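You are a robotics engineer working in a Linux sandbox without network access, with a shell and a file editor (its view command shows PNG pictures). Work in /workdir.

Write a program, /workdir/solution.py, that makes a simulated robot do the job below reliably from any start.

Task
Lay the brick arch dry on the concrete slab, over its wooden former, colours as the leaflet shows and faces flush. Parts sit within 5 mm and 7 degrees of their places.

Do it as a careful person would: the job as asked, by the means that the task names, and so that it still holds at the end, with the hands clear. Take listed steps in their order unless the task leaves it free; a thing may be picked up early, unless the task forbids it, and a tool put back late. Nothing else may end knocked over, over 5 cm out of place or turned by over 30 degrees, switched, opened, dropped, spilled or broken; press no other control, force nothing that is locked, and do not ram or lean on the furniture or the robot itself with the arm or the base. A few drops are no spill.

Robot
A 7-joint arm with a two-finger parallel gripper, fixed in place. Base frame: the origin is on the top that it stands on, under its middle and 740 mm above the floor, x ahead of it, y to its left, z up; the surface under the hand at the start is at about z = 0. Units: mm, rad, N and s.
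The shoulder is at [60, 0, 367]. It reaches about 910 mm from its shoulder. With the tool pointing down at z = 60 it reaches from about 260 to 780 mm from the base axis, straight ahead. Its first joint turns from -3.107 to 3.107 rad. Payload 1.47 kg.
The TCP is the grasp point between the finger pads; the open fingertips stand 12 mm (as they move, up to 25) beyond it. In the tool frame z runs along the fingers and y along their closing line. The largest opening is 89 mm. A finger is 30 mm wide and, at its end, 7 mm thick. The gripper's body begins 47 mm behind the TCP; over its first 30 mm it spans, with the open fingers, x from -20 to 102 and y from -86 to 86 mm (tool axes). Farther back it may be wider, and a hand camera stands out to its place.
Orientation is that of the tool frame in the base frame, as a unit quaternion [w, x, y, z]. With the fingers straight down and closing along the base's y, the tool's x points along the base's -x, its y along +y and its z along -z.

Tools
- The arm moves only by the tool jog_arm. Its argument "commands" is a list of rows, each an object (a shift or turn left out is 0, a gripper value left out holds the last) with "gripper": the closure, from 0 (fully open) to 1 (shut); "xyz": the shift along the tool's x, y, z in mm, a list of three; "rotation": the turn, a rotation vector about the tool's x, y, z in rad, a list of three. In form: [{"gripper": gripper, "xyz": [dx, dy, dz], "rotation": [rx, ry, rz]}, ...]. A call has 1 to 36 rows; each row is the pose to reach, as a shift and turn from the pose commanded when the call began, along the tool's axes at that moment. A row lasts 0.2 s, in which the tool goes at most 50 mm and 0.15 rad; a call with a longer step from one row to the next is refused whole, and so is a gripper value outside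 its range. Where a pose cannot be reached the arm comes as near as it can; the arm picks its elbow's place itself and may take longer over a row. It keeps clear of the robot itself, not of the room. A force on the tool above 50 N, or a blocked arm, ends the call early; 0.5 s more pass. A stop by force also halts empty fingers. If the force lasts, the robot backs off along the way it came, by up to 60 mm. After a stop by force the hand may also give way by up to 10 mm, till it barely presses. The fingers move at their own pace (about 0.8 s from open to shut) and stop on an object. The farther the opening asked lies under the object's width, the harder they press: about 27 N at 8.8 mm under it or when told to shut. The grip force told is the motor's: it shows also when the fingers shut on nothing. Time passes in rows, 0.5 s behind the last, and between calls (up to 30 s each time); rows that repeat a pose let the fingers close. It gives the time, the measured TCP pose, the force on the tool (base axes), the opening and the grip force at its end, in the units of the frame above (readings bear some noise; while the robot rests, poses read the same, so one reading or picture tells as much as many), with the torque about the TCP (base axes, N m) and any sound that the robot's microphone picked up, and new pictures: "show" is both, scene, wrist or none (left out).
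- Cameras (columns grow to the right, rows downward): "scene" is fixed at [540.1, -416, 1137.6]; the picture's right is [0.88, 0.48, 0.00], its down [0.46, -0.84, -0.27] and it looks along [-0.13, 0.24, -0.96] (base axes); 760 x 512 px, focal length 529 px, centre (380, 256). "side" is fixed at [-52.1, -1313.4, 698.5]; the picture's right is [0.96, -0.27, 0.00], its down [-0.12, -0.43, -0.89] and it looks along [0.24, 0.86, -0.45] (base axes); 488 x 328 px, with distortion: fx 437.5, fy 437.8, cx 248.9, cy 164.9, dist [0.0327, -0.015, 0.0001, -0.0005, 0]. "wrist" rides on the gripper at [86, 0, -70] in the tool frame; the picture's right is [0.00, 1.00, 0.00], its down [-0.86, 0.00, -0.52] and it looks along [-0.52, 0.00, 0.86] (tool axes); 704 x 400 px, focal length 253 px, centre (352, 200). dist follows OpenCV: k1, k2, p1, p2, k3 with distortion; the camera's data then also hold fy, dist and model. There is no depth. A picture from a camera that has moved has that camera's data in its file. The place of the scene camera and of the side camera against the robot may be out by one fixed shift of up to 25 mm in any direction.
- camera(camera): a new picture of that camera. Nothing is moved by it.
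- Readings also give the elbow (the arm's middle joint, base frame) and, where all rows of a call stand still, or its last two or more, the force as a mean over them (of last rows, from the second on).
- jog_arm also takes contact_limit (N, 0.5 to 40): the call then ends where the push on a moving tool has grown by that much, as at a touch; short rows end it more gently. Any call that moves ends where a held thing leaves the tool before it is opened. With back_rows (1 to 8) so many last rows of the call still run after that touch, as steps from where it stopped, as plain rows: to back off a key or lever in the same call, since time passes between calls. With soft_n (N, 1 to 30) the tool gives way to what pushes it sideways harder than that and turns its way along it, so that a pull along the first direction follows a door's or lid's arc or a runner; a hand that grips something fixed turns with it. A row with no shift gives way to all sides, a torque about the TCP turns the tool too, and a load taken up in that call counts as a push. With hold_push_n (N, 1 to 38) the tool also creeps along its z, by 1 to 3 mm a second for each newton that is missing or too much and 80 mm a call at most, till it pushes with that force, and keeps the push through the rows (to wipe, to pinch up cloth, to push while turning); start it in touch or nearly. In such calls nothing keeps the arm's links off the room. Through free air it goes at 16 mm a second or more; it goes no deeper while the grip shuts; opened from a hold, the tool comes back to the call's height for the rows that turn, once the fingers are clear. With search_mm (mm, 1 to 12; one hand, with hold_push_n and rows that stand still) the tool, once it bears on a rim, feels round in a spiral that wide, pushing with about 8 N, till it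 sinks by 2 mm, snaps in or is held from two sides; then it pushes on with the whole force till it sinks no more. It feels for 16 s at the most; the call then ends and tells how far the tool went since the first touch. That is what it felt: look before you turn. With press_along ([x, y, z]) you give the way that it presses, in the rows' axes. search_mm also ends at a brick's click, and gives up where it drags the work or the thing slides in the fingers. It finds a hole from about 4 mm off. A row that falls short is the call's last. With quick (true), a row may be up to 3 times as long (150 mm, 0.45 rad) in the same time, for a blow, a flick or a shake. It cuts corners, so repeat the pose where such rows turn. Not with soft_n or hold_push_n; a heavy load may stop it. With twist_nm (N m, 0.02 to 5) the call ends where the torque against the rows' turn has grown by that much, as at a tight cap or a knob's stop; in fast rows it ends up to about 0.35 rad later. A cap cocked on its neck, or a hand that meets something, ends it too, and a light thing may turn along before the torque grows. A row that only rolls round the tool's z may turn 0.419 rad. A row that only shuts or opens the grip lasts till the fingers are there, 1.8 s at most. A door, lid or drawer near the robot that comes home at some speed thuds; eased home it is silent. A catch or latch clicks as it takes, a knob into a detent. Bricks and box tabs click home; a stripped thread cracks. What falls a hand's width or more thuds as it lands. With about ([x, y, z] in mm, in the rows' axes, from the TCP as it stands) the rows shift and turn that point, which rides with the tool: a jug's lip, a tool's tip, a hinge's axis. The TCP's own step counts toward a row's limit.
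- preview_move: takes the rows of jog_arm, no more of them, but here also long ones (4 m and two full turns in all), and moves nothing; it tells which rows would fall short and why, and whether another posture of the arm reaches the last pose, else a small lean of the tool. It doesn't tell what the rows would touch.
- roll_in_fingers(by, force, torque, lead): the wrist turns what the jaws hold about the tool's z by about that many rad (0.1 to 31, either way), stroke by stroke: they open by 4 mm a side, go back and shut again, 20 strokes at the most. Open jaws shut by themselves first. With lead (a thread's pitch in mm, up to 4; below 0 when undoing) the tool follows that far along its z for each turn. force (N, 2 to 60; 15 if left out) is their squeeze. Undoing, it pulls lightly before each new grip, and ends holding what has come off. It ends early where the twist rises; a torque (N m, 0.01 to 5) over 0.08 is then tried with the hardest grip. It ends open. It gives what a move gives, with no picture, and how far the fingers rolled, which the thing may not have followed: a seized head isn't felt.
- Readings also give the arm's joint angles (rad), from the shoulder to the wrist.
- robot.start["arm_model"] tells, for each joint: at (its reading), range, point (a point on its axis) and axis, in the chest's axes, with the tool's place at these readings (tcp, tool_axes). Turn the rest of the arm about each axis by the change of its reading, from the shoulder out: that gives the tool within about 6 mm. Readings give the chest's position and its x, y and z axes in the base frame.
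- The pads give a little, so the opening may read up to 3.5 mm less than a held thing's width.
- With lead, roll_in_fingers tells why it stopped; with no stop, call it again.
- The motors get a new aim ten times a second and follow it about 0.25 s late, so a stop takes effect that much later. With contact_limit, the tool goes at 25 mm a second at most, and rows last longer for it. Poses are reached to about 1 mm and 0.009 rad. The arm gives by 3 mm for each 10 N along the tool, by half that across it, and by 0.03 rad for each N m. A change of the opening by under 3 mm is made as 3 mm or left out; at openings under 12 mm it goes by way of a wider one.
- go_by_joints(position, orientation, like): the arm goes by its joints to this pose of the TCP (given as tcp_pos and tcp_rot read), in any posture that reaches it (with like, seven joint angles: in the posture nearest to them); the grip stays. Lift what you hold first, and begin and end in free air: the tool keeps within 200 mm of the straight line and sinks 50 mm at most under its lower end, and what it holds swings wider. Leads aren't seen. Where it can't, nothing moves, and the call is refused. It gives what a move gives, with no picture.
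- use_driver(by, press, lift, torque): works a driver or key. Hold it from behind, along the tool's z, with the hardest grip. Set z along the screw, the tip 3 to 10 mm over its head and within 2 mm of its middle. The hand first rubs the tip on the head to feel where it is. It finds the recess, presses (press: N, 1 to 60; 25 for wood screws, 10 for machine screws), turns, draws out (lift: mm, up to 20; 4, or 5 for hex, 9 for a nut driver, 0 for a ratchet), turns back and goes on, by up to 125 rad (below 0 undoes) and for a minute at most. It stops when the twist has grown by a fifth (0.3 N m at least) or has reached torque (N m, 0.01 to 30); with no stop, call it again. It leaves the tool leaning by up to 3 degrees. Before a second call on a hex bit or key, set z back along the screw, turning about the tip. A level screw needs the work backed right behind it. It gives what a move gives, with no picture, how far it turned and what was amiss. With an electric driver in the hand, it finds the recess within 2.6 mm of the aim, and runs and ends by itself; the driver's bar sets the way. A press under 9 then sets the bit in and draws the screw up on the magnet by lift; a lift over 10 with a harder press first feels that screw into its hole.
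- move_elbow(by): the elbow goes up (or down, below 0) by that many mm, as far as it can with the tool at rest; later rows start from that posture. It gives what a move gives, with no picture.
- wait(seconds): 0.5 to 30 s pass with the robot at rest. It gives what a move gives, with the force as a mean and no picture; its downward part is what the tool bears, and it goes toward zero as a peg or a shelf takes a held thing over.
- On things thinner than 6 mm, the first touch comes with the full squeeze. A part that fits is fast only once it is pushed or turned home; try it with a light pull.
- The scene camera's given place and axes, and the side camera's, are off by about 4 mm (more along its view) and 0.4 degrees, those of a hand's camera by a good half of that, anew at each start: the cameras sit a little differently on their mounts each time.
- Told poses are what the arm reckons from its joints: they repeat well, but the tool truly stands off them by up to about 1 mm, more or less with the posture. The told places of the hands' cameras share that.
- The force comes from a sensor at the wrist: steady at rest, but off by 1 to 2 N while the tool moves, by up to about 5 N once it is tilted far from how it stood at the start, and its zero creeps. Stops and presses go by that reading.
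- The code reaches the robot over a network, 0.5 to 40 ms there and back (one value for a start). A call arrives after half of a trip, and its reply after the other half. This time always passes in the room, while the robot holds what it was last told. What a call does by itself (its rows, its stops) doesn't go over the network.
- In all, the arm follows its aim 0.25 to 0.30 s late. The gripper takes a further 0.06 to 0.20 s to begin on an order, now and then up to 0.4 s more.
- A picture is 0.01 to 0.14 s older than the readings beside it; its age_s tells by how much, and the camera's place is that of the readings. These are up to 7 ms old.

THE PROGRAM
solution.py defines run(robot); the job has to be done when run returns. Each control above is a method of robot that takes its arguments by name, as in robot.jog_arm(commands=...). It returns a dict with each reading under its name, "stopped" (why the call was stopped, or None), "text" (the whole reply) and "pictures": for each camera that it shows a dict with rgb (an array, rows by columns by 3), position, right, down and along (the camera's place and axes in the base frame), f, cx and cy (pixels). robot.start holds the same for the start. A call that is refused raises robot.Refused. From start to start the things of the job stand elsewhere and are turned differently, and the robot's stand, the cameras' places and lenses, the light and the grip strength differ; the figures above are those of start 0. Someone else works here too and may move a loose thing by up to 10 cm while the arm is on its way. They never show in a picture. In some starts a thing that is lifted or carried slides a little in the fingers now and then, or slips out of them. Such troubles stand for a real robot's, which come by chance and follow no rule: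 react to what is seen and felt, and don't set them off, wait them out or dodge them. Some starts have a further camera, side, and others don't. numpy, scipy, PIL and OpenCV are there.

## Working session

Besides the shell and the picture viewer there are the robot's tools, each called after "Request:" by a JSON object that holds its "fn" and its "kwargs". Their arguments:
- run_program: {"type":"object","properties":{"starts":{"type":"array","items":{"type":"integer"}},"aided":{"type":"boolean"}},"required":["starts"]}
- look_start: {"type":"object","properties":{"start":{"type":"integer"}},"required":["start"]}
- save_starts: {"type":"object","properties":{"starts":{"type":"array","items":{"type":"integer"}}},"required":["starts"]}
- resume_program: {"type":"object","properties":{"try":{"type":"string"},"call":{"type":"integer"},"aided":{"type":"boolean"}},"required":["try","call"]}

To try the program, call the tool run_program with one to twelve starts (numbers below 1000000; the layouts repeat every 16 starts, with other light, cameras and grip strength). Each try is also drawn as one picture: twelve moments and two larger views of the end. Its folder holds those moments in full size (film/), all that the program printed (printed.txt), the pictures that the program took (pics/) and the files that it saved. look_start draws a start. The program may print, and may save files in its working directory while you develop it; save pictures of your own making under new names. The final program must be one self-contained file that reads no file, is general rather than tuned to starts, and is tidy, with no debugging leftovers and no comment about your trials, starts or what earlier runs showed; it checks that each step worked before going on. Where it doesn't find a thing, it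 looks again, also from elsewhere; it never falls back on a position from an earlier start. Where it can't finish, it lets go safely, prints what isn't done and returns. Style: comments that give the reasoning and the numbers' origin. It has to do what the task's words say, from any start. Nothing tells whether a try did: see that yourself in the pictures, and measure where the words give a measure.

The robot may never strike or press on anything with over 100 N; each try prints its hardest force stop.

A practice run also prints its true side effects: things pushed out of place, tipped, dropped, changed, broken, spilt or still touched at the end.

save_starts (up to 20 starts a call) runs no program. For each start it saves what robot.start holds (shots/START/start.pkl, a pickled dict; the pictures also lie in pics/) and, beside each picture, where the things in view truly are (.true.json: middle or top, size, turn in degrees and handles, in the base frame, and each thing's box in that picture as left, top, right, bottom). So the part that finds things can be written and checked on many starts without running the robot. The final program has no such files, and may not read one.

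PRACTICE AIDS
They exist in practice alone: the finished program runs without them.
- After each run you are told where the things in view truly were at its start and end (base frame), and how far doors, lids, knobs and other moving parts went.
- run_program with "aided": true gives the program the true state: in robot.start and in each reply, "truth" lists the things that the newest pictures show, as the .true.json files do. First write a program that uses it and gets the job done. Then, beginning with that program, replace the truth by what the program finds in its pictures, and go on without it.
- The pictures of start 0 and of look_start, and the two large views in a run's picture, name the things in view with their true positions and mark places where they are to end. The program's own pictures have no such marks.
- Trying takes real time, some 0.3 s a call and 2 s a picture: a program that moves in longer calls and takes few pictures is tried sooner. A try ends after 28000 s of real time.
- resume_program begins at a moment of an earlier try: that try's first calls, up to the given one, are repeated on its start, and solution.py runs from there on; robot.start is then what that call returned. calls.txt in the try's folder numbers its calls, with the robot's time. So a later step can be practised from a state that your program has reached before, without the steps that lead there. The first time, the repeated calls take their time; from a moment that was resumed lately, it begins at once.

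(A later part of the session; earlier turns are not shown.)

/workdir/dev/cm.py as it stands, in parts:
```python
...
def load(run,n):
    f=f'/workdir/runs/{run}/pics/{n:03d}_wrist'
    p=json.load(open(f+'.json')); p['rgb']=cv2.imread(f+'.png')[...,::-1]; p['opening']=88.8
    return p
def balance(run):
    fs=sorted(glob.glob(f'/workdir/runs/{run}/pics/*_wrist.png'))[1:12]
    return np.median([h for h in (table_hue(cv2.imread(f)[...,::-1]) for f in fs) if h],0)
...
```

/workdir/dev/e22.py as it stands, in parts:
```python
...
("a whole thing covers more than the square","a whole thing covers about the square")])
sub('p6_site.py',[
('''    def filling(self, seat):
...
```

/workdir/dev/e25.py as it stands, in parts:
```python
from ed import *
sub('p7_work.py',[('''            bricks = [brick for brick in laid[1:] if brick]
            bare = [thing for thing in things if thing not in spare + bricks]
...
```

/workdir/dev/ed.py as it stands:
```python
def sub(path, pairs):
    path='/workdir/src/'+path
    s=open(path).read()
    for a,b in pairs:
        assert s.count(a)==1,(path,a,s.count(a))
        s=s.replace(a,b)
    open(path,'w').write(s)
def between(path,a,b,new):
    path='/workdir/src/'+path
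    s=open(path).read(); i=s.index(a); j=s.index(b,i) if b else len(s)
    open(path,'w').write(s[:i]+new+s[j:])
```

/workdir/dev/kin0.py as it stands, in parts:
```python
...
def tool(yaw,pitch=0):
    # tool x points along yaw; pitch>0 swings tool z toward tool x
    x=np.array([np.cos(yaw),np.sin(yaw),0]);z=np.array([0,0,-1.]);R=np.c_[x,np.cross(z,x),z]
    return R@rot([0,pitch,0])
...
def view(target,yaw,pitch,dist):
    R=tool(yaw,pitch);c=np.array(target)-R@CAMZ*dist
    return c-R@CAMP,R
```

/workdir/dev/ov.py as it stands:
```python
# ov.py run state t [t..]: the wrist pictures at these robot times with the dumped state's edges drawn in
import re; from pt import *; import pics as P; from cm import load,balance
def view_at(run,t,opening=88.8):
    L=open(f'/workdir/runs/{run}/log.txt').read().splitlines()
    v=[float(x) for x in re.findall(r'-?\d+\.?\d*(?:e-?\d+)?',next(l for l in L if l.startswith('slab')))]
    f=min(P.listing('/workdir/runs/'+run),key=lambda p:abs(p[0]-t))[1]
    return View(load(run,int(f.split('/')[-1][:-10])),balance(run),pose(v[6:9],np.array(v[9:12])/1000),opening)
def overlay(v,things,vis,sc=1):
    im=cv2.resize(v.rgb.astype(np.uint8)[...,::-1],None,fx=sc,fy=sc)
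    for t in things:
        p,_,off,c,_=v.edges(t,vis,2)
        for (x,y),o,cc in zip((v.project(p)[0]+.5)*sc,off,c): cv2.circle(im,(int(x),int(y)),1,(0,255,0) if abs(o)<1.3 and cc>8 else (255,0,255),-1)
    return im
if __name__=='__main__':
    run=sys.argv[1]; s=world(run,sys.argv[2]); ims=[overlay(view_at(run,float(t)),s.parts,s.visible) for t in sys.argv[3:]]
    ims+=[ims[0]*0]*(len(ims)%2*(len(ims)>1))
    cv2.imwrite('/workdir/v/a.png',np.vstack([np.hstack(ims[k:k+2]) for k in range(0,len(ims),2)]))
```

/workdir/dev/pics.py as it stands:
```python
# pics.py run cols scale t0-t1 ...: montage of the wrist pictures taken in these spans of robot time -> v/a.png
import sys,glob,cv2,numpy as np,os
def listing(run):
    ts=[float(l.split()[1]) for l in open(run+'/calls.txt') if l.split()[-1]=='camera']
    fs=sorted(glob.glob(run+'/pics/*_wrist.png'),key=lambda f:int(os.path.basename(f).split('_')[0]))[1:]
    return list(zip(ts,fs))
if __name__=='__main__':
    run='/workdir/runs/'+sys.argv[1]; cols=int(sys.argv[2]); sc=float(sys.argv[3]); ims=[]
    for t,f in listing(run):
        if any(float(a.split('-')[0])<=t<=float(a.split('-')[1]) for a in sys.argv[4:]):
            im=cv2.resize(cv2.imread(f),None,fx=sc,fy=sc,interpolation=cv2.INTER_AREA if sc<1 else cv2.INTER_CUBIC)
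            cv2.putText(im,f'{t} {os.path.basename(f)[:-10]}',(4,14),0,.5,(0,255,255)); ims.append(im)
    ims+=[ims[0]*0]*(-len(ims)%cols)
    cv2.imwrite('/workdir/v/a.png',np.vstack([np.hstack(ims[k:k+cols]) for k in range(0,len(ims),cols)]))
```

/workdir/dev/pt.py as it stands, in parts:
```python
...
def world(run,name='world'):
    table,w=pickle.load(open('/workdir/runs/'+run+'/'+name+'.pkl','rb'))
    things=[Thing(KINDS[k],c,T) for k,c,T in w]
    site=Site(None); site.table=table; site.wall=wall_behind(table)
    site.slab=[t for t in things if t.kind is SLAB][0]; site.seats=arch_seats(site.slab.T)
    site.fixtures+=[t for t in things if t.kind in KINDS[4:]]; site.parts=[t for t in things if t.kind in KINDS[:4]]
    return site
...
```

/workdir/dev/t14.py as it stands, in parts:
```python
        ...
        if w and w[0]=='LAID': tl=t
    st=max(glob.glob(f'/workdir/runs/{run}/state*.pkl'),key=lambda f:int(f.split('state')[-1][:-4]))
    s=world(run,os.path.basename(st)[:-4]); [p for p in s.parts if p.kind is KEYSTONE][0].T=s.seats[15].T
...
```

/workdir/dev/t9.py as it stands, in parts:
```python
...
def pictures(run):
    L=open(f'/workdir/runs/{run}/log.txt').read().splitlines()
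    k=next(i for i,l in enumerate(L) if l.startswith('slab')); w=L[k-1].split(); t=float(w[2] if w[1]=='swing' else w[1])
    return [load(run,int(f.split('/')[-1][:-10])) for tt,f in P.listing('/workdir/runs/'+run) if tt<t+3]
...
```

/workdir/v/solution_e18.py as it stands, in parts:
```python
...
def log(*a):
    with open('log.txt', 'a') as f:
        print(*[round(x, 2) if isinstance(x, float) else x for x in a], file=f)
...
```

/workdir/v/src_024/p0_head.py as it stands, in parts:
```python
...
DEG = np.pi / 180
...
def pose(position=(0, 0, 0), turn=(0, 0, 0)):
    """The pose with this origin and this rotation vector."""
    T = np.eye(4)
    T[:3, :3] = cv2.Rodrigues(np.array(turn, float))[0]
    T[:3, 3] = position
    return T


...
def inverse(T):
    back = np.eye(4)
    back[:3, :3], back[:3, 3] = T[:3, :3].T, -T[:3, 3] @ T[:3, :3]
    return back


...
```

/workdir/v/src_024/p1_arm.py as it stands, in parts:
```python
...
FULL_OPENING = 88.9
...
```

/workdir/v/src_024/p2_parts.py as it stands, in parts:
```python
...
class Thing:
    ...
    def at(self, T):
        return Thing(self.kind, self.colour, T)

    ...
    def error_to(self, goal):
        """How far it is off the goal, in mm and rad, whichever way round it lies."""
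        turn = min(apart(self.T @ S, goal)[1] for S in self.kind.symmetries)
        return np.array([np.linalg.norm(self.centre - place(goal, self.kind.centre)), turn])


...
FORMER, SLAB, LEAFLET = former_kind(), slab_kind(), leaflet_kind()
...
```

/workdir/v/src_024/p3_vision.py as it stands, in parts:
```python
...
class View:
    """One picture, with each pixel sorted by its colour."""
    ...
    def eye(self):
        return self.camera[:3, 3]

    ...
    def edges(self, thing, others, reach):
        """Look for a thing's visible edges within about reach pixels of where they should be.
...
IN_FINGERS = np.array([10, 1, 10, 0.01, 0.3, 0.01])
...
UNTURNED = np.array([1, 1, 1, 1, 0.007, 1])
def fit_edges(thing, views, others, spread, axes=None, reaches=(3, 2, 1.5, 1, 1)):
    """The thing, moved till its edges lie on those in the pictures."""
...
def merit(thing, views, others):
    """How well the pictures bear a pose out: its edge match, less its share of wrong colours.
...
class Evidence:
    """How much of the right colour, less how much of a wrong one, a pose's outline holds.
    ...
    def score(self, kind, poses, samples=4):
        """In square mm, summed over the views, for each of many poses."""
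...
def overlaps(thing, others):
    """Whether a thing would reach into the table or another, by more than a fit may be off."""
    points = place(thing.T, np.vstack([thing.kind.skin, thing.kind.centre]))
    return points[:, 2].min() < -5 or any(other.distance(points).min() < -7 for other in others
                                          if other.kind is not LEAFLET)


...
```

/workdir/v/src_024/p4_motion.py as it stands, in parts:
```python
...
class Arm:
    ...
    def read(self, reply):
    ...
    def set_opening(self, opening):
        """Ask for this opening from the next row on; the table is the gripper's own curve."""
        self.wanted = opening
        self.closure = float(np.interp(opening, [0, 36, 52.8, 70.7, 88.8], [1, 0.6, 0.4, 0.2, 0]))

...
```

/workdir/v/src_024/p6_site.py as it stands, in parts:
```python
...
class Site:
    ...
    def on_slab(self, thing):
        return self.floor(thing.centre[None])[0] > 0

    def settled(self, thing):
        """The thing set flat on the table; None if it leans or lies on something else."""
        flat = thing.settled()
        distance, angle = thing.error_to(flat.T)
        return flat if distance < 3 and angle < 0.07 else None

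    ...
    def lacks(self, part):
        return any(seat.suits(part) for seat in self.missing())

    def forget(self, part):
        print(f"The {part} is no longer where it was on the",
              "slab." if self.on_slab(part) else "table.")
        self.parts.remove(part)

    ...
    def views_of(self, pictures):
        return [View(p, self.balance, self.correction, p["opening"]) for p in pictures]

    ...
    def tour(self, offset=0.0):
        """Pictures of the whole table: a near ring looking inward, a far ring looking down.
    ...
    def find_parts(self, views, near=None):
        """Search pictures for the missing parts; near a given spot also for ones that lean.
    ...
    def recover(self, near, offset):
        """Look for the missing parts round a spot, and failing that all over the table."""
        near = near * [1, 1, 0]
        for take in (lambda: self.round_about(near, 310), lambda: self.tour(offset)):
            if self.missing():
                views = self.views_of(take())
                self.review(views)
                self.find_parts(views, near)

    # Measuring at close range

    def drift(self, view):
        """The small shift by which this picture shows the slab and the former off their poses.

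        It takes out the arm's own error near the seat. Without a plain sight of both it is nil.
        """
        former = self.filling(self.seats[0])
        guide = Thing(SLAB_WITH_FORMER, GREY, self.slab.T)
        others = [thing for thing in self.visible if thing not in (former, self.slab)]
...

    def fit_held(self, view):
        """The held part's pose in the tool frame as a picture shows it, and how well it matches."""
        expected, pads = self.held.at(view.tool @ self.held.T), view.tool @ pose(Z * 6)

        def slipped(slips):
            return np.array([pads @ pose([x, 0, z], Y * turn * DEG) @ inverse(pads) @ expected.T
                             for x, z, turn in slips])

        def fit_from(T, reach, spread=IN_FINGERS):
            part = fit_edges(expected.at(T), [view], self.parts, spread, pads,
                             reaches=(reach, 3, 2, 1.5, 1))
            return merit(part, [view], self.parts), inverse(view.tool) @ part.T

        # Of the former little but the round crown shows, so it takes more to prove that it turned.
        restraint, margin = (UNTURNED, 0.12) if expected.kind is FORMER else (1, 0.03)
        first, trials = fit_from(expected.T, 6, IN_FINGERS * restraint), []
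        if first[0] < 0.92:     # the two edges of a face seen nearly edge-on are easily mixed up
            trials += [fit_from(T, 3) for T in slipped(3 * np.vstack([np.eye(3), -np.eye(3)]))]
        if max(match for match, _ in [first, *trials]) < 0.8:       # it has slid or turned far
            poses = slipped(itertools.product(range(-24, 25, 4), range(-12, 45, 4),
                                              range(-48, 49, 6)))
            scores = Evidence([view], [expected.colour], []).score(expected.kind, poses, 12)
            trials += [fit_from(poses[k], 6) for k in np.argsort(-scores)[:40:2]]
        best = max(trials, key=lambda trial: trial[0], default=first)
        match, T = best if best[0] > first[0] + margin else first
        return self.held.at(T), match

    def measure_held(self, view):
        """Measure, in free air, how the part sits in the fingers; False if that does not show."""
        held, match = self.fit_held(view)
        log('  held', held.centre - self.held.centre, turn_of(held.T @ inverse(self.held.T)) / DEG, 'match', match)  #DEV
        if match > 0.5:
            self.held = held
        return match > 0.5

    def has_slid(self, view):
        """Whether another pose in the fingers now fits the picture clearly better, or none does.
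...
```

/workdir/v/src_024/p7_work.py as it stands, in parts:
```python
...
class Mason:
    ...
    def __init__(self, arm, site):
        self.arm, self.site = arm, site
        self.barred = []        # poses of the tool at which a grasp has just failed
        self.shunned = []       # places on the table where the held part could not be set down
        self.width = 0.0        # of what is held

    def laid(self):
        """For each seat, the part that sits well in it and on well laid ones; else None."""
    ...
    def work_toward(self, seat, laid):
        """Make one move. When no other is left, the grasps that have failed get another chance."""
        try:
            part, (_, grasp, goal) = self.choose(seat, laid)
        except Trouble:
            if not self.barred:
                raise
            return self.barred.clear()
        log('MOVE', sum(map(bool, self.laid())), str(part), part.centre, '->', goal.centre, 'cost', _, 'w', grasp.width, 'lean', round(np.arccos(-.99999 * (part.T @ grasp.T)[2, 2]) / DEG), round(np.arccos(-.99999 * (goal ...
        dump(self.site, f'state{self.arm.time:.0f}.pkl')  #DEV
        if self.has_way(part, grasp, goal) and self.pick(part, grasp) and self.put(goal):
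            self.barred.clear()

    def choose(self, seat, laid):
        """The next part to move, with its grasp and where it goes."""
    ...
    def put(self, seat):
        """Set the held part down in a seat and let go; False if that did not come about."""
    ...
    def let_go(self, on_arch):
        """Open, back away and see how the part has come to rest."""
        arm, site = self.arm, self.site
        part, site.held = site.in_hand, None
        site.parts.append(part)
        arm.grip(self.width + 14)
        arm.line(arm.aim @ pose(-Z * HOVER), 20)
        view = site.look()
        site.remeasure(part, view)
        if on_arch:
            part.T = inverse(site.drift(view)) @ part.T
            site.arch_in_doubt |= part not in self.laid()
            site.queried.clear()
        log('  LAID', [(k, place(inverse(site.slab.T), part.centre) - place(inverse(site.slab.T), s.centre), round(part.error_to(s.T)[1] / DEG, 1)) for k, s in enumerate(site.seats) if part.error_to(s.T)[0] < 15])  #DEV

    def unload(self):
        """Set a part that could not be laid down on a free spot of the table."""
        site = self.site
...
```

View /workdir/v/a.png

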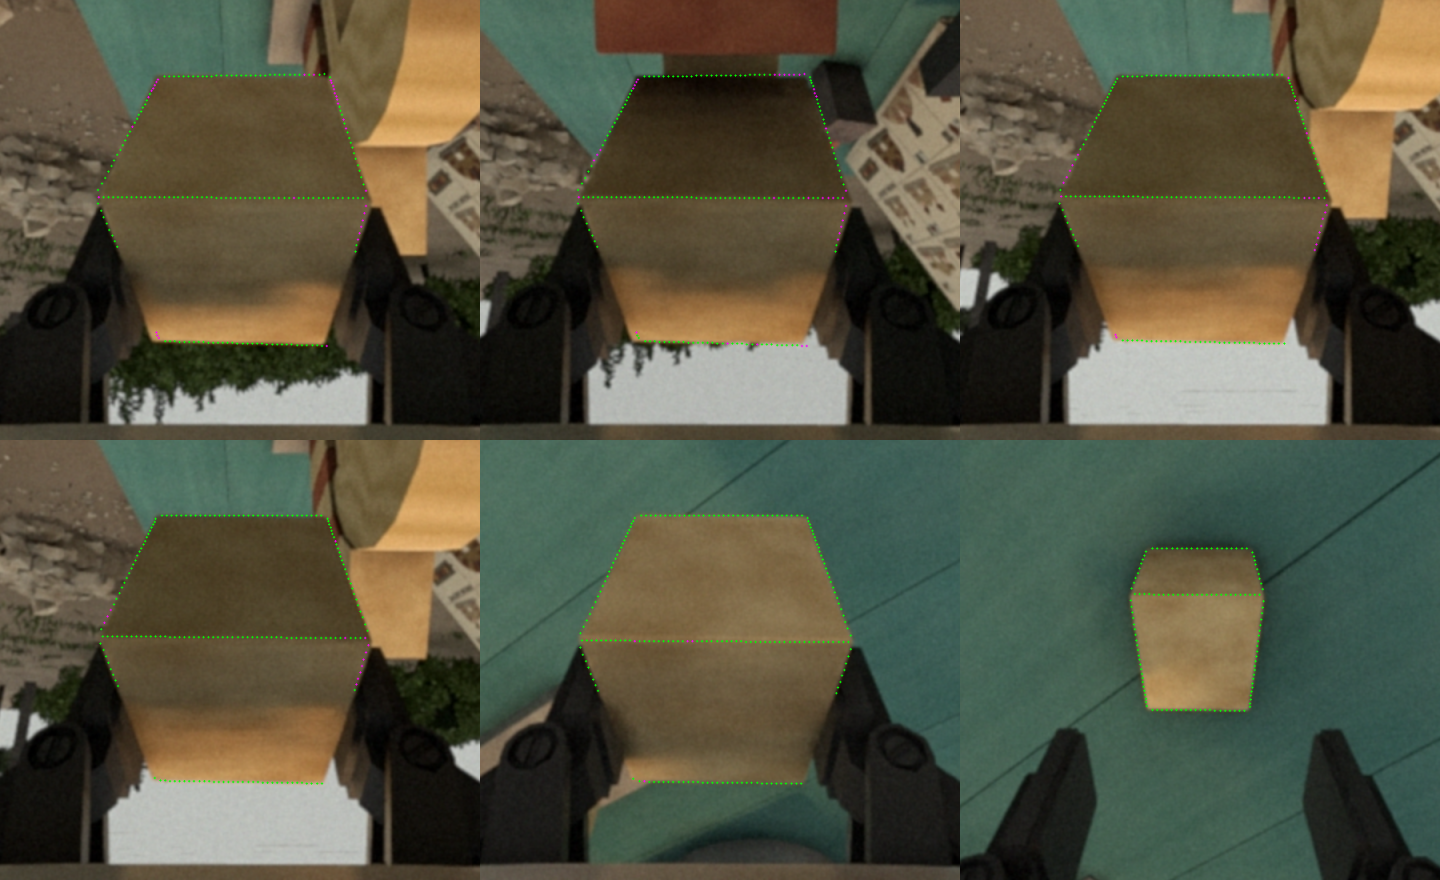

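```bash
cd /workdir/dev; cat > t25.py <<'E'
# t25.py k n globs: replay all in-hand fits of dev runs; store the candidates where a wide search was due
from ov import *
import functools
class A: pass
def holds(run):
    L=open(f'/workdir/runs/{run}/log.txt').read().splitlines(); t=0; w=88; out=[]; cur=None
    for l in L:
        x=l.split()
        if not x: continue
        if x[0]=='jog':
            t=float(x[2] if x[1]=='swing' else x[1]); w=float(x[x.index('w')+1])
        if x[0]=='MOVE':
            cur=dict(t=t,c=[float(v) for v in re.findall(r'-?\d+\.?\d*',l.split('[')[1])[:3]],hover=None,ev=[],skew=False); out.append(cur)
        if cur and x[0]=='refit' and cur['hover'] is None: cur['hover']=(t,w)
        if cur and x[0]=='SKEW': cur['skew']=True
        if cur and x[0] in('held','slid?'): cur['ev'].append((x[0],t,w,l.strip()))
    return [h for h in out if h['ev'] and h['hover'] and not h['skew']]
@functools.cache
def info(run):
    L=open(f'/workdir/runs/{run}/log.txt').read().splitlines()
    v=[float(x) for x in re.findall(r'-?\d+\.?\d*(?:e-?\d+)?',next(l for l in L if l.startswith('slab')))]
    return P.listing('/workdir/runs/'+run),balance(run),pose(v[6:9],np.array(v[9:12])/1000)
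def V(run,t,op):
    ls,b,m=info(run); f=next(f for tt,f in ls if tt>=t-.051)
    return View(load(run,int(f.split('/')[-1][:-10])),b,m,op)
def begin(run,h):
    st=min(glob.glob(f'/workdir/runs/{run}/state*.pkl'),key=lambda f:abs(int(f.split('state')[-1][:-4])-h['t']))
    s=world(run,os.path.basename(st)[:-4]); s.arm=A(); p=min(s.parts,key=lambda p:np.linalg.norm(p.centre-h['c'])); s.parts.remove(p)
    v=V(run,*h['hover']); s.held=p.at(inverse(v.tool@pose(Z*80))@p.T); return s
def cands(s,view):
    expected, pads = s.held.at(view.tool @ s.held.T), view.tool @ pose(Z * 6)
    def slipped(slips): return np.array([pads @ pose([x, 0, z], Y * turn * DEG) @ inverse(pads) @ expected.T for x, z, turn in slips])
    def fit_from(T, reach, spread=IN_FINGERS):
        part = fit_edges(expected.at(T), [view], s.parts, spread, pads, reaches=(reach, 3, 2, 1.5, 1))
        return merit(part, [view], s.parts), len(view.edges(part,s.parts,2)[0]), inverse(view.tool) @ part.T
    first=fit_from(expected.T,6,IN_FINGERS*(UNTURNED if expected.kind is FORMER else 1)); small=far=[]
    if first[0]<.92: small=[fit_from(T, 3) for T in slipped(3 * np.vstack([np.eye(3), -np.eye(3)]))]
    if max(c[0] for c in [first,*small])<.8:
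        poses = slipped(itertools.product(range(-24, 25, 4), range(-12, 45, 4), range(-48, 49, 6)))
        scores = Evidence([view], [expected.colour], []).score(expected.kind, poses, 12)
        far=[fit_from(poses[k], 6) for k in np.argsort(-scores)[:40:2]]
    return first,small,far
if __name__=='__main__':
    runs=[os.path.basename(r) for a in sys.argv[3:] for r in sorted(glob.glob('/workdir/runs/'+a))][int(sys.argv[1])::int(sys.argv[2])]
    for run in runs:
        for h in holds(run):
            # only holds in which the log shows a weak match
            if min(min(float(v) for v in e[3].split('match')[1].split()) for e in h['ev'])>.81 and not any(e[0]=='held' and max(abs(float(v)) for v in re.findall(r'-?\d+\.?\d*',e[3])[:6])>8 for e in h['ev']): continue
            s=begin(run,h)
            for kind,t,w,l in h['ev']:
                v=V(run,t,w); s.arm.tool=v.tool; first,small,far=cands(s,v)
                near=max(small,key=lambda c:c[0],default=first); near=near if near[0]>first[0]+(.12 if s.held.kind is FORMER else .03) else first
                best=max(far,key=lambda c:c[0],default=None); e=lambda c:(s.held.at(c[2]).error_to(s.held.T)/[1,DEG]).round().astype(int).tolist()
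                new=near
                if best and best[0]>near[0]+.03:
                    b2=max(far,key=lambda c:c[0]*c[1]**.5); take=b2[0]*b2[1]**.5>(near[0]+.05)*near[1]**.5
                    print(run,t,w,kind,str(s.held),'near %.2f %d'%near[:2],e(near),'far %.2f %d'%best[:2],e(best),*(['far2 %.2f %d'%b2[:2],e(b2)] if b2 is not best else []),'TAKE' if take else 'keep',flush=True)
                    ims=[overlay(v,[s.held.at(v.tool@c[2])],s.parts)[110:390,200:500] for c in (near,b2)]
                    im=np.hstack(ims); cv2.putText(im,f'{run[:3]}_{run[9:]} {t} {near[0]:.2f}/{near[1]} {b2[0]:.2f}/{b2[1]} {"TAKE" if take else "keep"}',(4,14),0,.5,(0,255,255)); cv2.imwrite(f'/workdir/v/h/{run}_{t:06.1f}.png',im)
                    if take: new=b2
                before=merit(s.held.at(v.tool@s.held.T),[v],s.parts)
                if new[0]>.5 and (kind=='held' or new[0]>before+.12): s.held=s.held.at(new[2])
E
mkdir -p ../v/h; G='024* 021* 019* 017* 015* 014*'; set -f; (nohup python3 t25.py 0 2 $G > ../v/o1.txt 2>&1 &); (nohup python3 t25.py 1 2 $G > ../v/o2.txt 2>&1 &) ; sleep 420; cat ../v/o1.txt ../v/o2.txt; pgrep -f t25
```

```text
024_start913 626.0 50.0 slid? grey keystone near 0.79 87 [0, 1] far 0.88 36 [30, 42] far2 0.82 45 [26, 34] keep
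021_start712 254.7 50.0 held red straight brick near -0.10 193 [2, 5] far 0.93 167 [22, 0] TAKE
019_start612 432.2 50.0 held beige straight brick near 0.50 180 [0, 0] far 0.66 136 [22, 20] TAKE
019_start612 818.5 49.7 held red wedge brick near -0.29 200 [1, 2] far 0.97 150 [45, 36] TAKE
019_start620 120.0 44.0 held wooden former near -0.08 193 [1, 0] far 0.93 161 [39, 8] far2 0.92 180 [39, 13] TAKE
019_start622 603.2 50.2 held red wedge brick near 0.16 186 [3, 0] far 0.96 115 [38, 1] TAKE
017_start402 467.7 49.9 slid? beige wedge brick near 0.79 176 [0, 0] far 0.84 78 [23, 31] keep
015_start209 458.8 50.0 held beige wedge brick near 0.24 198 [7, 4] far 0.94 154 [43, 4] TAKE
015_start209 725.9 50.0 slid? beige wedge brick near 0.77 142 [0, 0] far 0.88 36 [26, 24] far2 0.64 125 [5, 0] keep
015_start209 760.1 50.0 slid? beige wedge brick near 0.77 129 [0, 0] far 0.89 85 [22, 31] keep
015_start211 990.8 50.1 slid? grey keystone near 0.69 135 [6, 2] far 0.75 52 [33, 44] keep
015_start217 582.5 50.2 slid? red wedge brick near 0.77 126 [1, 1] far 0.83 42 [26, 24] far2 0.76 74 [23, 27] keep
015_start217 1082.5 50.2 slid? red wedge brick near 0.78 125 [1, 0] far 0.88 37 [22, 31] far2 0.82 110 [10, 15] keep
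021_start706 118.2 43.9 held wooden former near 0.30 249 [2, 0] far 0.95 194 [34, 4] far2 0.93 214 [34, 6] TAKE
019_start609 498.9 50.1 slid? beige wedge brick near 0.74 172 [1, 1] far 0.91 77 [23, 28] keep
019_start621 592.8 49.9 held beige wedge brick near 0.10 209 [6, 1] far 0.95 162 [28, 0] TAKE
017_start400 451.4 49.6 held red wedge brick near -0.16 179 [7, 3] far 0.97 148 [41, 6] TAKE
017_start400 487.8 50.1 held beige wedge brick near 0.50 169 [3, 4] far 0.94 72 [32, 2] TAKE
017_start400 624.3 50.4 held grey keystone near 0.26 182 [7, 5] far 0.94 140 [40, 2] TAKE
017_start414 588.2 50.0 slid? beige wedge brick near 0.57 171 [0, 2] far 0.86 81 [21, 31] keep
015_start202 583.7 49.9 slid? beige wedge brick near 0.72 170 [1, 0] far 0.88 76 [22, 31] far2 0.86 83 [20, 25] keep
```

```bash
cd /workdir/v; python3 -c "
import cv2,numpy as np,glob
f=['019_start612_0432.2','017_start400_0487.8','017_start414_0588.2','015_start211_0990.8','024_start913_0626.0','019_start609_0498.9']
ims=[cv2.imread('h/'+x+'.png') for x in f]
cv2.imwrite('a.png',np.vstack([np.hstack(ims[k:k+2]) for k in (0,2,4)]))"; cd ../runs; grep -n -A14 "jog swing 432.2" 019_start612/log.txt | cut -c1-170; grep -A25 "jog 588.2" 017_start414/log.txt | cut -c1-170
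```

```text
305:    jog swing 432.2 [ 456.6 -124.   386.3] err [-0.28  0.56  0.51] 3.05 jerr 0.01 w 50.0 
306-  held [-6.02 -0.13 24.08] [  0.04 -47.41  -0.06] match 0.66
307-  cannot put True True -inf
308-  held [ 4.01 -0.96 -2.84] [ 0.06 12.73 -0.02] match 0.68
309-    jog swing 434.8 [ 408.9 -265.9  270.8] err [-0.31 -0.23 -0.36] 1.43 jerr 0.01 w 50.0 
310-    jog swing 436.1 [ 287.2 -350.8  174.8] err [-0.49  0.12 -0.24] 7.06 jerr 0.19 w 50.0 
311-    jog swing 438.2 [  55.4 -419.   149.8] err [-0.02  0.14 -0.22] 2.16 jerr 0.1 w 50.0 
312-  held [-0.07 -0.28  0.02] [-0.04  0.01 -0.09] match 0.68
313-    jog 442.3 5 [  55.1 -419.    79.3] err [-0.02  0.15  0.14] 1.95 F [-0.9  0.3 -3. ] w 50.0 elb 2 
314-    jog 443.9 3 [  55.2 -418.6   57.2] err [0.08 0.55 0.04] 1.95 F [-0.9  0.4 -3. ] w 50.0 elb 2 
315-    jog 446.0 25 [  55.1 -419.1   53.6] err [-0.02  0.05 25.79] 1.95 F [-0.8  0.3 -2.9] w 50.0 elb 2 stopped in row 8: the force on the tool changed by as much as was
316-  set down 4.44 [-0.8  0.3 -2.9] True
317-  outcome seated
318-    jog 447.1 1 [  55.1 -419.2   53.5] err [ 0.  -0.1 -0.1] 0.0 F [-0.8  0.4 -1.1] w 64.5 elb 2 
319-    jog 449.3 8 [  55.  -385.5  125.9] err [-0.42  0.28 -0.36] 0.0 F [-1.1  0.2 -1.2] w 64.5 elb 1 
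    jog 588.2 3 [304.6 126.4 226.3] err [-0.37 -0.93 -0.11] 4.54 F [-0.2 -0.5 -2.9] w 50.0 elb 3 
  slid? [21.41 30.65] match 0.86 0.54
  outcome slid
    jog 590.8 6 [305.  132.6 256.2] err [ 0.23 -0.19  0.44] 2.27 F [-0.2 -0.5 -2.8] w 50.0 elb 1 
    jog swing 592.3 [305.4 120.4 282.7] err [ 0.22 -0.18  0.72] 1.44 jerr 0.03 w 50.0 
  held [-0.09  0.09  0.36] [-0.28  0.57 -0.07] match 0.88
    jog 594.2 3 [304.9 120.  256.4] err [-0.2  -0.27 -0.77] 3.28 F [-0.1 -0.3 -2.7] w 50.0 elb 5 
  slid? [0.07 0.16] match 0.9 0.9
  drift [ 0.38 -0.32  0.18] [-0.01 -0.04  0.17] 0.9
    jog 595.6 3 [304.7 119.  251.4] err [-0.11  3.84 17.57] 3.52 F [-0.1 -0.3 -2.9] w 50.0 elb 5 stopped in row 2: the force on the tool changed by as much as was asked; 
    jog 597.3 18 [304.9 119.1 249.9] err [ 0.09  4.63 19.5 ] 6.03 F [-0.1  0.4 -1.8] w 50.0 elb 5 stopped in row 6: the force on the tool changed by as much as was asked;
  at [-4.86 -0.21 22.24] 0.34 F [0.  0.7 0.9]
    jog 598.3 2 [304.9 120.4 253. ] err [0.   0.02 0.3 ] 9.96 F [-0.3 -0.4 -2.9] w 50.0 elb 6 
  slid? [0.47 0.68] match 0.88 0.9
    jog 600.5 20 [305.1 119.6 249.7] err [ 0.29  4.45 19.44] 4.43 F [-0.6  0.2 -2.3] w 50.0 elb 6 stopped in row 8: the force on the tool changed by as much as was asked;
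  at [-5.13  0.02 21.87] 0.25 F [-0.5  0.5  0.4]
    jog 601.5 2 [304.9 120.3 252.2] err [ 0.34 -0.33 -0.35] 0.0 F [-0.2 -0.4 -3. ] w 50.0 elb 6 
  slid? [0.58 0.81] match 0.88 0.91
    jog 603.5 19 [304.5 119.6 249.6] err [ 0.23  4.01 19.43] 5.94 F [-0.3  0.3 -2.4] w 50.0 elb 6 stopped in row 7: the force on the tool changed by as much as was asked;
  at [-5.13 -0.53 21.77] 0.34 F [-0.2  0.6  0.3]
    jog 604.5 2 [304.4 120.5 251.8] err [ 0.15 -0.33 -0.61] 2.83 F [-0.3 -0.3 -3. ] w 50.0 elb 7 
  slid? [0.59 0.8 ] match 0.87 0.9
    jog 606.7 19 [304.4 120.6 248.6] err [ 0.38  4.37 18.56] 4.43 F [-0.7  0.1 -2.4] w 50.0 elb 8 stopped in row 8: the force on the tool changed by as much as was asked;
  at [-6.13 -0.69 20.77] 0.25 F [-0.6  0.4  0.3]
    jog 607.6 2 [303.8 121.5 251.3] err [ 0.01 -0.03 -0.17] 0.0 F [-0.3 -0.4 -2.9] w 50.0 elb 8 
  slid? [0.5 0.5] match 0.87 0.9
```

View /workdir/v/a.png

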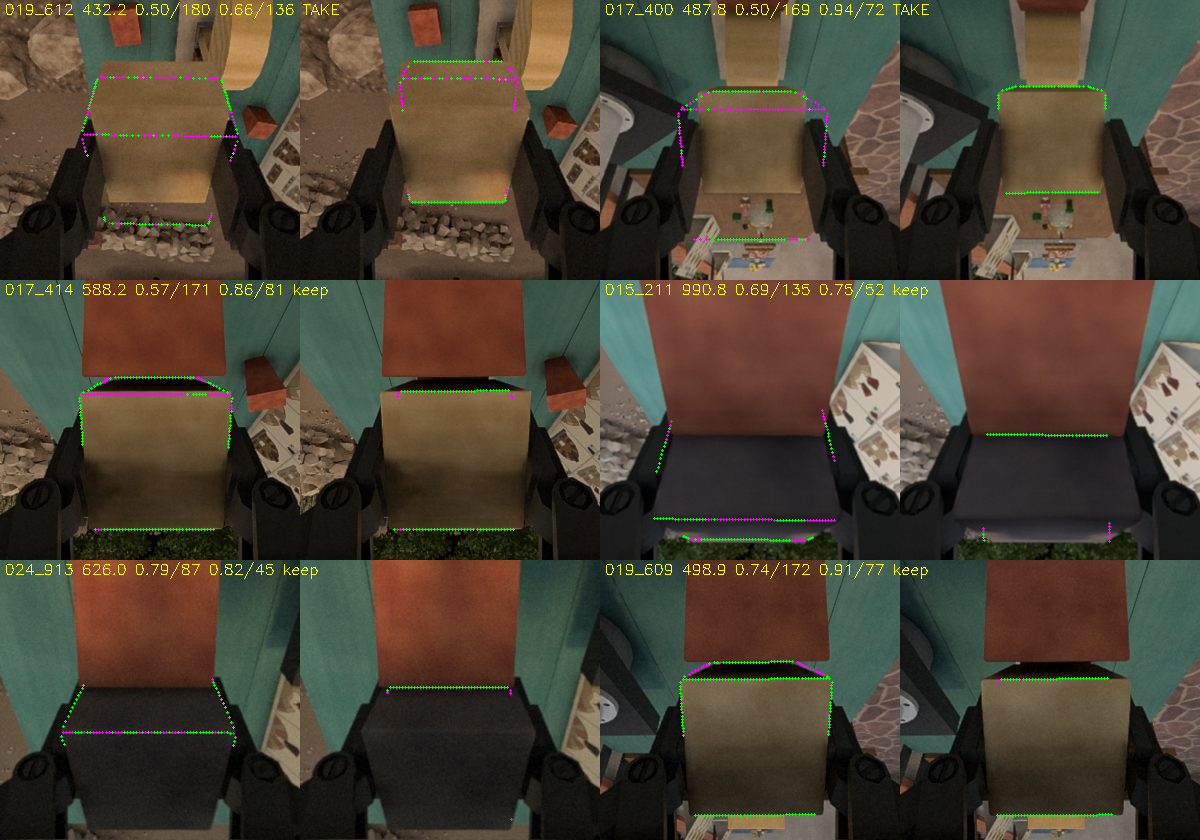

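```bash
cd /workdir/dev; python3 - <<'E'
import pics as P,cv2,numpy as np,os
rows=[]
for r in ('023_start904','023_start914','023_start915'):
    L=P.listing('/workdir/runs/'+r)[-22:-6]
    ims=[]
    for t,f in L:
        im=cv2.resize(cv2.imread(f)[:,130:580],None,fx=.4,fy=.4,interpolation=cv2.INTER_AREA); cv2.putText(im,f'{r[-3:]} {t}',(4,14),0,.45,(0,255,255)); ims.append(im)
    rows+=[np.hstack(ims[:8]),np.hstack(ims[8:])]
cv2.imwrite('/workdir/v/a.png',np.vstack(rows))
E
```

```text
(no output)
```

View /workdir/v/a.png

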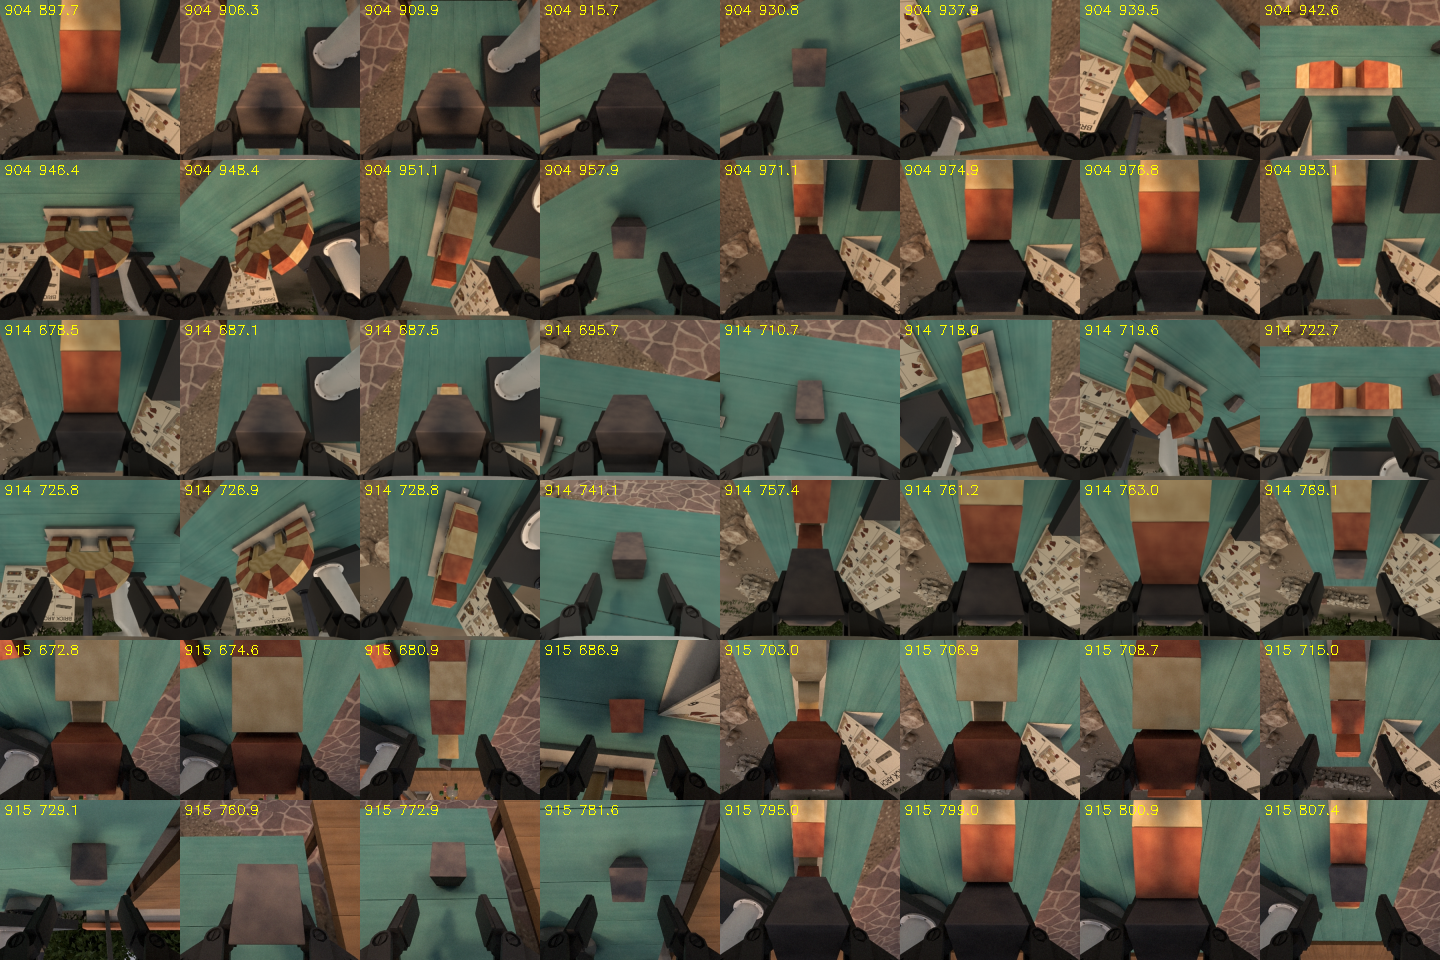

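```bash
cd /workdir/dev; grep -c "keystone is no longer" ../runs/022*/printed.txt | tr '\n' ' '; cat > e26.py <<'E'
from ed import *
between('p6_site.py','    def fit_held(self, view):','    def measure_held(self, view):','''    def fit_held(self, view):
        """The held part's pose in the tool frame as a picture shows it, and how well it matches."""
        expected, pads = self.held.at(view.tool @ self.held.T), view.tool @ pose(Z * 6)

        def slipped(slips):
            return np.array([pads @ pose([x, 0, z], Y * turn * DEG) @ inverse(pads) @ expected.T
                             for x, z, turn in slips])

        def fit_from(T, reach, spread=IN_FINGERS):
            part = fit_edges(expected.at(T), [view], self.parts, spread, pads,
                             reaches=(reach, 3, 2, 1.5, 1))
            return merit(part, [view], self.parts), part

        def proof(match, part):
            """A pose that hides most of its edges fits the rest easily, so their number counts."""
            return match * len(view.edges(part, self.parts, 2)[0]) ** 0.5

        # Of the former little but the round crown shows, so it takes more to prove that it turned.
        restraint, margin = (UNTURNED, 0.12) if expected.kind is FORMER else (1, 0.03)
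        first, trials = fit_from(expected.T, 6, IN_FINGERS * restraint), []
        if first[0] < 0.92:     # the two edges of a face seen nearly edge-on are easily mixed up
            trials += [fit_from(T, 3) for T in slipped(3 * np.vstack([np.eye(3), -np.eye(3)]))]
        match, near = max([first, *trials], key=lambda trial: trial[0])
        if match < 0.8:         # it lies in deep shade, or it has slid or turned far
            poses = slipped(itertools.product(range(-24, 25, 4), range(-12, 45, 4),
                                              range(-48, 49, 6)))
            scores = Evidence([view], [expected.colour], []).score(expected.kind, poses, 12)
            far, to_beat = np.argsort(-scores)[:40:2], proof(match + 0.05, near)
            trials += [trial for trial in (fit_from(poses[k], 6) for k in far)
                       if proof(*trial) > to_beat and not overlaps(trial[1], self.parts)]
        best = max(trials, key=lambda trial: trial[0], default=first)
        match, part = best if best[0] > first[0] + margin else first
        return part.at(inverse(view.tool) @ part.T), match

''')
sub('p6_site.py',[('''    # Measuring at close range
''','''    def survey_again(self):
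        """Trust nothing that is known of the parts: find them afresh in new pictures."""
        views = self.views_of(self.tour())
        loose = [part for part in self.parts if not self.on_slab(part)]
        self.parts = [part for part in self.parts if part not in loose]
        self.find_parts(views)
        for part in loose:
            if self.lacks(part) and not self.settled(part):
                self.recover(part.centre, 0)
        self.arch_in_doubt = True

    # Measuring at close range
''')])
sub('p7_work.py',[('''        self.width = 0.0        # of what is held
''','''        self.width = 0.0        # of what is held
        self.stuck = False      # whether all has been looked at again since the last good move
'''),
('''        """Make one move. When no other is left, the grasps that have failed get another chance."""
        try:
            part, (_, grasp, goal) = self.choose(seat, laid)
        except Trouble:
            if not self.barred:
                raise
            return self.barred.clear()
''','''        """Make one move. If none is left, try the failed grasps again, then look at all afresh."""
        try:
            part, (_, grasp, goal) = self.choose(seat, laid)
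        except Trouble:
            if self.barred:
                return self.barred.clear()
            if self.stuck:
                raise
            print("No move is left, so all is looked at again.")
            self.stuck = True
            self.arm.set_opening(FULL_OPENING)
            return self.site.survey_again()
'''),
('''self.put(goal):
            self.barred.clear()
''','''self.put(goal):
            self.barred, self.stuck = [], False
'''),
('''            site.queried.clear()
''','''            site.queried.clear()
        elif part in site.parts and not site.settled(part):     # it has nothing to lean on there
            site.forget(part)
            site.find_parts([view])
''')])
E
python3 e26.py; cd ..; ./build.sh; cd dev; cat > t26.py <<'E'
# t26.py k n globs: replay in-hand fits with the present code; print far changes
from t25 import *
runs=[os.path.basename(r) for a in sys.argv[3:] for r in sorted(glob.glob('/workdir/runs/'+a))][int(sys.argv[1])::int(sys.argv[2])]
for run in runs:
    for h in holds(run):
        if min(min(float(v) for v in e[3].split('match')[1].split()) for e in h['ev'])>.81 and not any(e[0]=='held' and max(abs(float(v)) for v in re.findall(r'-?\d+\.?\d*',e[3])[:6])>8 for e in h['ev']): continue
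        s=begin(run,h)
        for kind,t,w,l in h['ev']:
            v=V(run,t,w); s.arm.tool=v.tool; old=s.held; got=[]; solution.log=lambda *a:got.append(a)
            r=s.measure_held(v) if kind=='held' else s.has_slid(v); e=s.held.error_to(old.T)/[1,DEG]
            m=got[-1][got[-1].index('match')+1] if False else [x for x in got[-1] if isinstance(x,float)]
            if e[0]>9 or e[1]>12 or max(m)<.6: print(run,t,kind,str(old),e.round(),np.round(m,2),r,'| was',l,flush=True)
E
G='024* 021* 019* 017* 015* 014*'; set -f; (nohup python3 t26.py 0 2 $G > ../v/o1.txt 2>&1 &); timeout 500 python3 t26.py 1 2 $G > ../v/o2.txt 2>&1 ; sleep 30; cat ../v/o1.txt ../v/o2.txt; pgrep -f t26
```

```text
../runs/022_start800/printed.txt:0 ../runs/022_start801/printed.txt:0 ../runs/022_start802/printed.txt:0 ../runs/022_start803/printed.txt:0 ../runs/022_start804/printed.txt:0 ../runs/022_start805/printed.txt:0 ../runs/022_start806/printed.txt:0 ../runs/022_start807/printed.txt:0 ../runs/022_start808/printed.txt:0 ../runs/022_start809/printed.txt:0 ../runs/022_start810/printed.txt:0 ../runs/022_start811/printed.txt:0 2293 solution.py
021_start712 254.7 held red straight brick [22.  0.] [0.93] True | was held [ 7.04  0.87 21.49] [-0.05 -0.07  0.05] match 0.93
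019_start612 432.2 held beige straight brick [2. 1.] [0.51] True | was held [-6.02 -0.13 24.08] [  0.04 -47.41  -0.06] match 0.66
019_start612 432.2 held beige straight brick [22. 20.] [0.66] True | was held [ 4.01 -0.96 -2.84] [ 0.06 12.73 -0.02] match 0.68
019_start612 818.5 held red wedge brick [45. 36.] [0.97] True | was held [26.48  0.44 37.11] [ 0.19 36.33 -0.41] match 0.97
019_start620 120.0 held wooden former [39.  8.] [0.93] True | was held [-4.06  0.75 39.93] [ 0.13 12.42 -0.12] match 0.92
019_start622 603.2 held red wedge brick [38.  1.] [0.96] True | was held [-5.64  0.26 37.26] [ 0.26 -0.09  0.07] match 0.96
015_start209 458.8 held beige wedge brick [43.  4.] [0.94] True | was held [ 0.05 -0.69 42.32] [0.19 4.29 0.2 ] match 0.94
021_start706 118.2 held wooden former [34.  4.] [0.95] True | was held [ 5.34  0.33 32.88] [ 0.2   2.96 -0.24] match 0.94
019_start621 592.8 held beige wedge brick [28.  0.] [0.95] True | was held [ 3.61  0.22 27.71] [-0.05 32.95  0.18] match 0.72
017_start400 451.4 held red wedge brick [41.  6.] [0.97] True | was held [ 2.51  0.35 39.84] [-0.03  5.83 -0.81] match 0.97
017_start400 487.8 held beige wedge brick [32.  2.] [0.94] True | was held [-10.28  -0.09  30.8 ] [ 0.06  2.08 -0.1 ] match 0.94
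017_start400 624.3 held grey keystone [40.  2.] [0.94] True | was held [ 0.49 -1.61 40.47] [ 2.08  0.02 -0.17] match 0.95
017_start405 640.8 held red wedge brick [10.  0.] [0.97] True | was held [-8.26 -0.24 14.22] [ 0.37 40.17 -0.17] match 0.78
```

```bash
cd /workdir/dev; cat > t27.py <<'E'
from t25 import *
C=[('021_start712',254.7),('019_start612',432.2),('019_start612',818.5),('019_start620',120.0),('019_start622',603.2),('015_start209',458.8),('021_start706',118.2),('019_start621',592.8),('017_start400',451.4),('017_start400',487.8),('017_start400',624.3),('017_start405',640.8)]
rng=np.random.default_rng(int(sys.argv[1]))
for run,t in C[int(sys.argv[1])::2]:
    h=next(h for h in holds(run) if any(abs(e[1]-t)<.06 for e in h['ev'])); w=next(e[2] for e in h['ev'] if abs(e[1]-t)<.06)
    s=begin(run,h); view=V(run,t,w); res=[]
    for rep in range(4):
        pads=view.tool@pose(Z*6); expected=s.held.at(view.tool@pose([rng.normal(0,2),rng.normal(0,.4),rng.normal(0,2)],Y*rng.normal(0,.04))@s.held.T)
        slips=np.array(list(itertools.product(range(-24,25,4),range(-12,45,4),range(-48,49,6))))
        poses=np.array([pads@pose([x,0,z],Y*a*DEG)@inverse(pads)@expected.T for x,z,a in slips])
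        scores=Evidence([view],[expected.colour],[]).score(expected.kind,poses,12)
        @functools.cache
        def f(k):
            part=fit_edges(expected.at(poses[k]),[view],s.parts,IN_FINGERS,pads,reaches=(6,3,2,1.5,1)); return merit(part,[view],s.parts)
        order=np.argsort(-scores)
        perturn=scores.reshape(-1,17).argmax(0)*17+np.arange(17)
        S=scores.reshape(13,15,17); perz=[np.ravel_multi_index((*np.unravel_index(S[:,j,7:10].argmax(),(13,3))[:1],j,7+np.unravel_index(S[:,j,7:10].argmax(),(13,3))[1]),S.shape) for j in range(15)]
        sc=scores.copy(); nms=[]
        for _ in range(25):
            k=sc.argmax(); nms.append(k); sc[(abs(slips-slips[k])<=[4,4,6]).all(1)]=-1e9
        res.append([max(map(f,ks)) for ks in (order[:40:2],perturn,perz,nms)])
    print(run,t,str(s.held),*[np.round(c,2) for c in np.array(res).T],flush=True)
E
(python3 t27.py 0 > ../v/o1.txt 2>&1 &); timeout 550 python3 t27.py 1 > ../v/o2.txt 2>&1 ; sleep 15; cat ../v/o1.txt ../v/o2.txt
```

```text
021_start712 254.7 red straight brick [0.93 0.93 0.93 0.93] [0.95 0.93 0.93 0.93] [0.93 0.93 0.93 0.93] [0.95 0.93 0.93 0.93]
019_start612 818.5 red wedge brick [0.97 0.97 0.97 0.97] [0.97 0.97 0.97 0.97] [0.54 0.26 0.41 0.23] [0.97 0.97 0.97 0.97]
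019_start622 603.2 red wedge brick [0.96 0.96 0.96 0.96] [0.96 0.96 0.96 0.96] [0.96 0.96 0.96 0.96] [0.96 0.96 0.96 0.96]
021_start706 118.2 wooden former [0.96 0.93 0.96 0.93] [0.96 0.96 0.96 0.96] [0.96 0.93 0.96 0.96] [0.96 0.95 0.96 0.96]
017_start400 451.4 red wedge brick [0.97 0.97 0.97 0.97] [0.97 0.97 0.97 0.97] [0.97 0.97 0.97 0.97] [0.97 0.97 0.97 0.97]
017_start400 624.3 grey keystone [0.94 0.94 0.95 0.93] [0.93 0.94 0.94 0.94] [0.94 0.94 0.95 0.94] [0.93 0.94 0.95 0.94]
019_start612 432.2 beige straight brick [0.45 0.47 0.47 0.51] [0.59 0.54 0.53 0.62] [0.92 0.92 0.92 0.92] [0.64 0.7  0.67 0.7 ]
019_start620 120.0 wooden former [0.93 0.92 0.94 0.93] [0.97 0.97 0.97 0.97] [0.96 0.94 0.96 0.95] [0.97 0.97 0.97 0.97]
015_start209 458.8 beige wedge brick [0.93 0.94 0.94 0.94] [0.93 0.94 0.94 0.94] [0.93 0.94 0.94 0.94] [0.93 0.94 0.94 0.94]
019_start621 592.8 beige wedge brick [0.74 0.95 0.95 0.72] [0.71 0.95 0.95 0.95] [0.95 0.95 0.95 0.95] [0.95 0.95 0.95 0.95]
017_start400 487.8 beige wedge brick [0.87 0.66 0.94 0.94] [0.94 0.77 0.86 0.94] [0.69 0.66 0.64 0.76] [0.94 0.94 0.94 0.94]
017_start405 640.8 red wedge brick [0.57 0.81 0.81 0.81] [0.97 0.55 0.79 0.66] [0.97 0.97 0.97 0.97] [0.97 0.97 0.97 0.97]
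```

```bash
cd /workdir/dev; python3 - <<'E'
s=open('t27.py').read()
s=s.replace("        res.append([max(map(f,ks)) for ks in (order[:40:2],perturn,perz,nms)])","""        sc=scores.copy(); alt=[]
        for most in (48,6)*16:
            k=np.where(abs(slips[:,2])<=most,sc,-np.inf).argmax(); alt.append(k); sc[(abs(slips-slips[k])<=[4,4,6]).all(1)]=-np.inf
        res.append([max(map(f,ks)) for ks in (alt[:20],alt)])""")
open('t27.py','w').write(s)
E
(python3 t27.py 0 > ../v/o1.txt 2>&1 &); timeout 550 python3 t27.py 1 > ../v/o2.txt 2>&1 ; sleep 15; cat ../v/o1.txt ../v/o2.txt
```

```text
021_start712 254.7 red straight brick [0.93 0.93 0.93 0.95] [0.93 0.93 0.93 0.95]
019_start612 818.5 red wedge brick [0.97 0.97 0.97 0.97] [0.97 0.97 0.97 0.97]
019_start622 603.2 red wedge brick [0.96 0.96 0.96 0.96] [0.96 0.96 0.96 0.96]
021_start706 118.2 wooden former [0.96 0.95 0.96 0.96] [0.96 0.96 0.96 0.96]
017_start400 451.4 red wedge brick [0.97 0.96 0.97 0.97] [0.97 0.97 0.97 0.97]
017_start400 624.3 grey keystone [0.94 0.94 0.95 0.94] [0.94 0.94 0.95 0.94]
019_start612 432.2 beige straight brick [0.92 0.91 0.92 0.91] [0.92 0.91 0.92 0.91]
019_start620 120.0 wooden former [0.97 0.97 0.97 0.97] [0.97 0.97 0.97 0.97]
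015_start209 458.8 beige wedge brick [0.93 0.94 0.94 0.94] [0.93 0.94 0.94 0.94]
019_start621 592.8 beige wedge brick [0.95 0.95 0.95 0.96] [0.95 0.95 0.95 0.96]
017_start400 487.8 beige wedge brick [0.94 0.94 0.94 0.94] [0.94 0.94 0.94 0.94]
017_start405 640.8 red wedge brick [0.97 0.97 0.97 0.97] [0.97 0.97 0.97 0.97]
```

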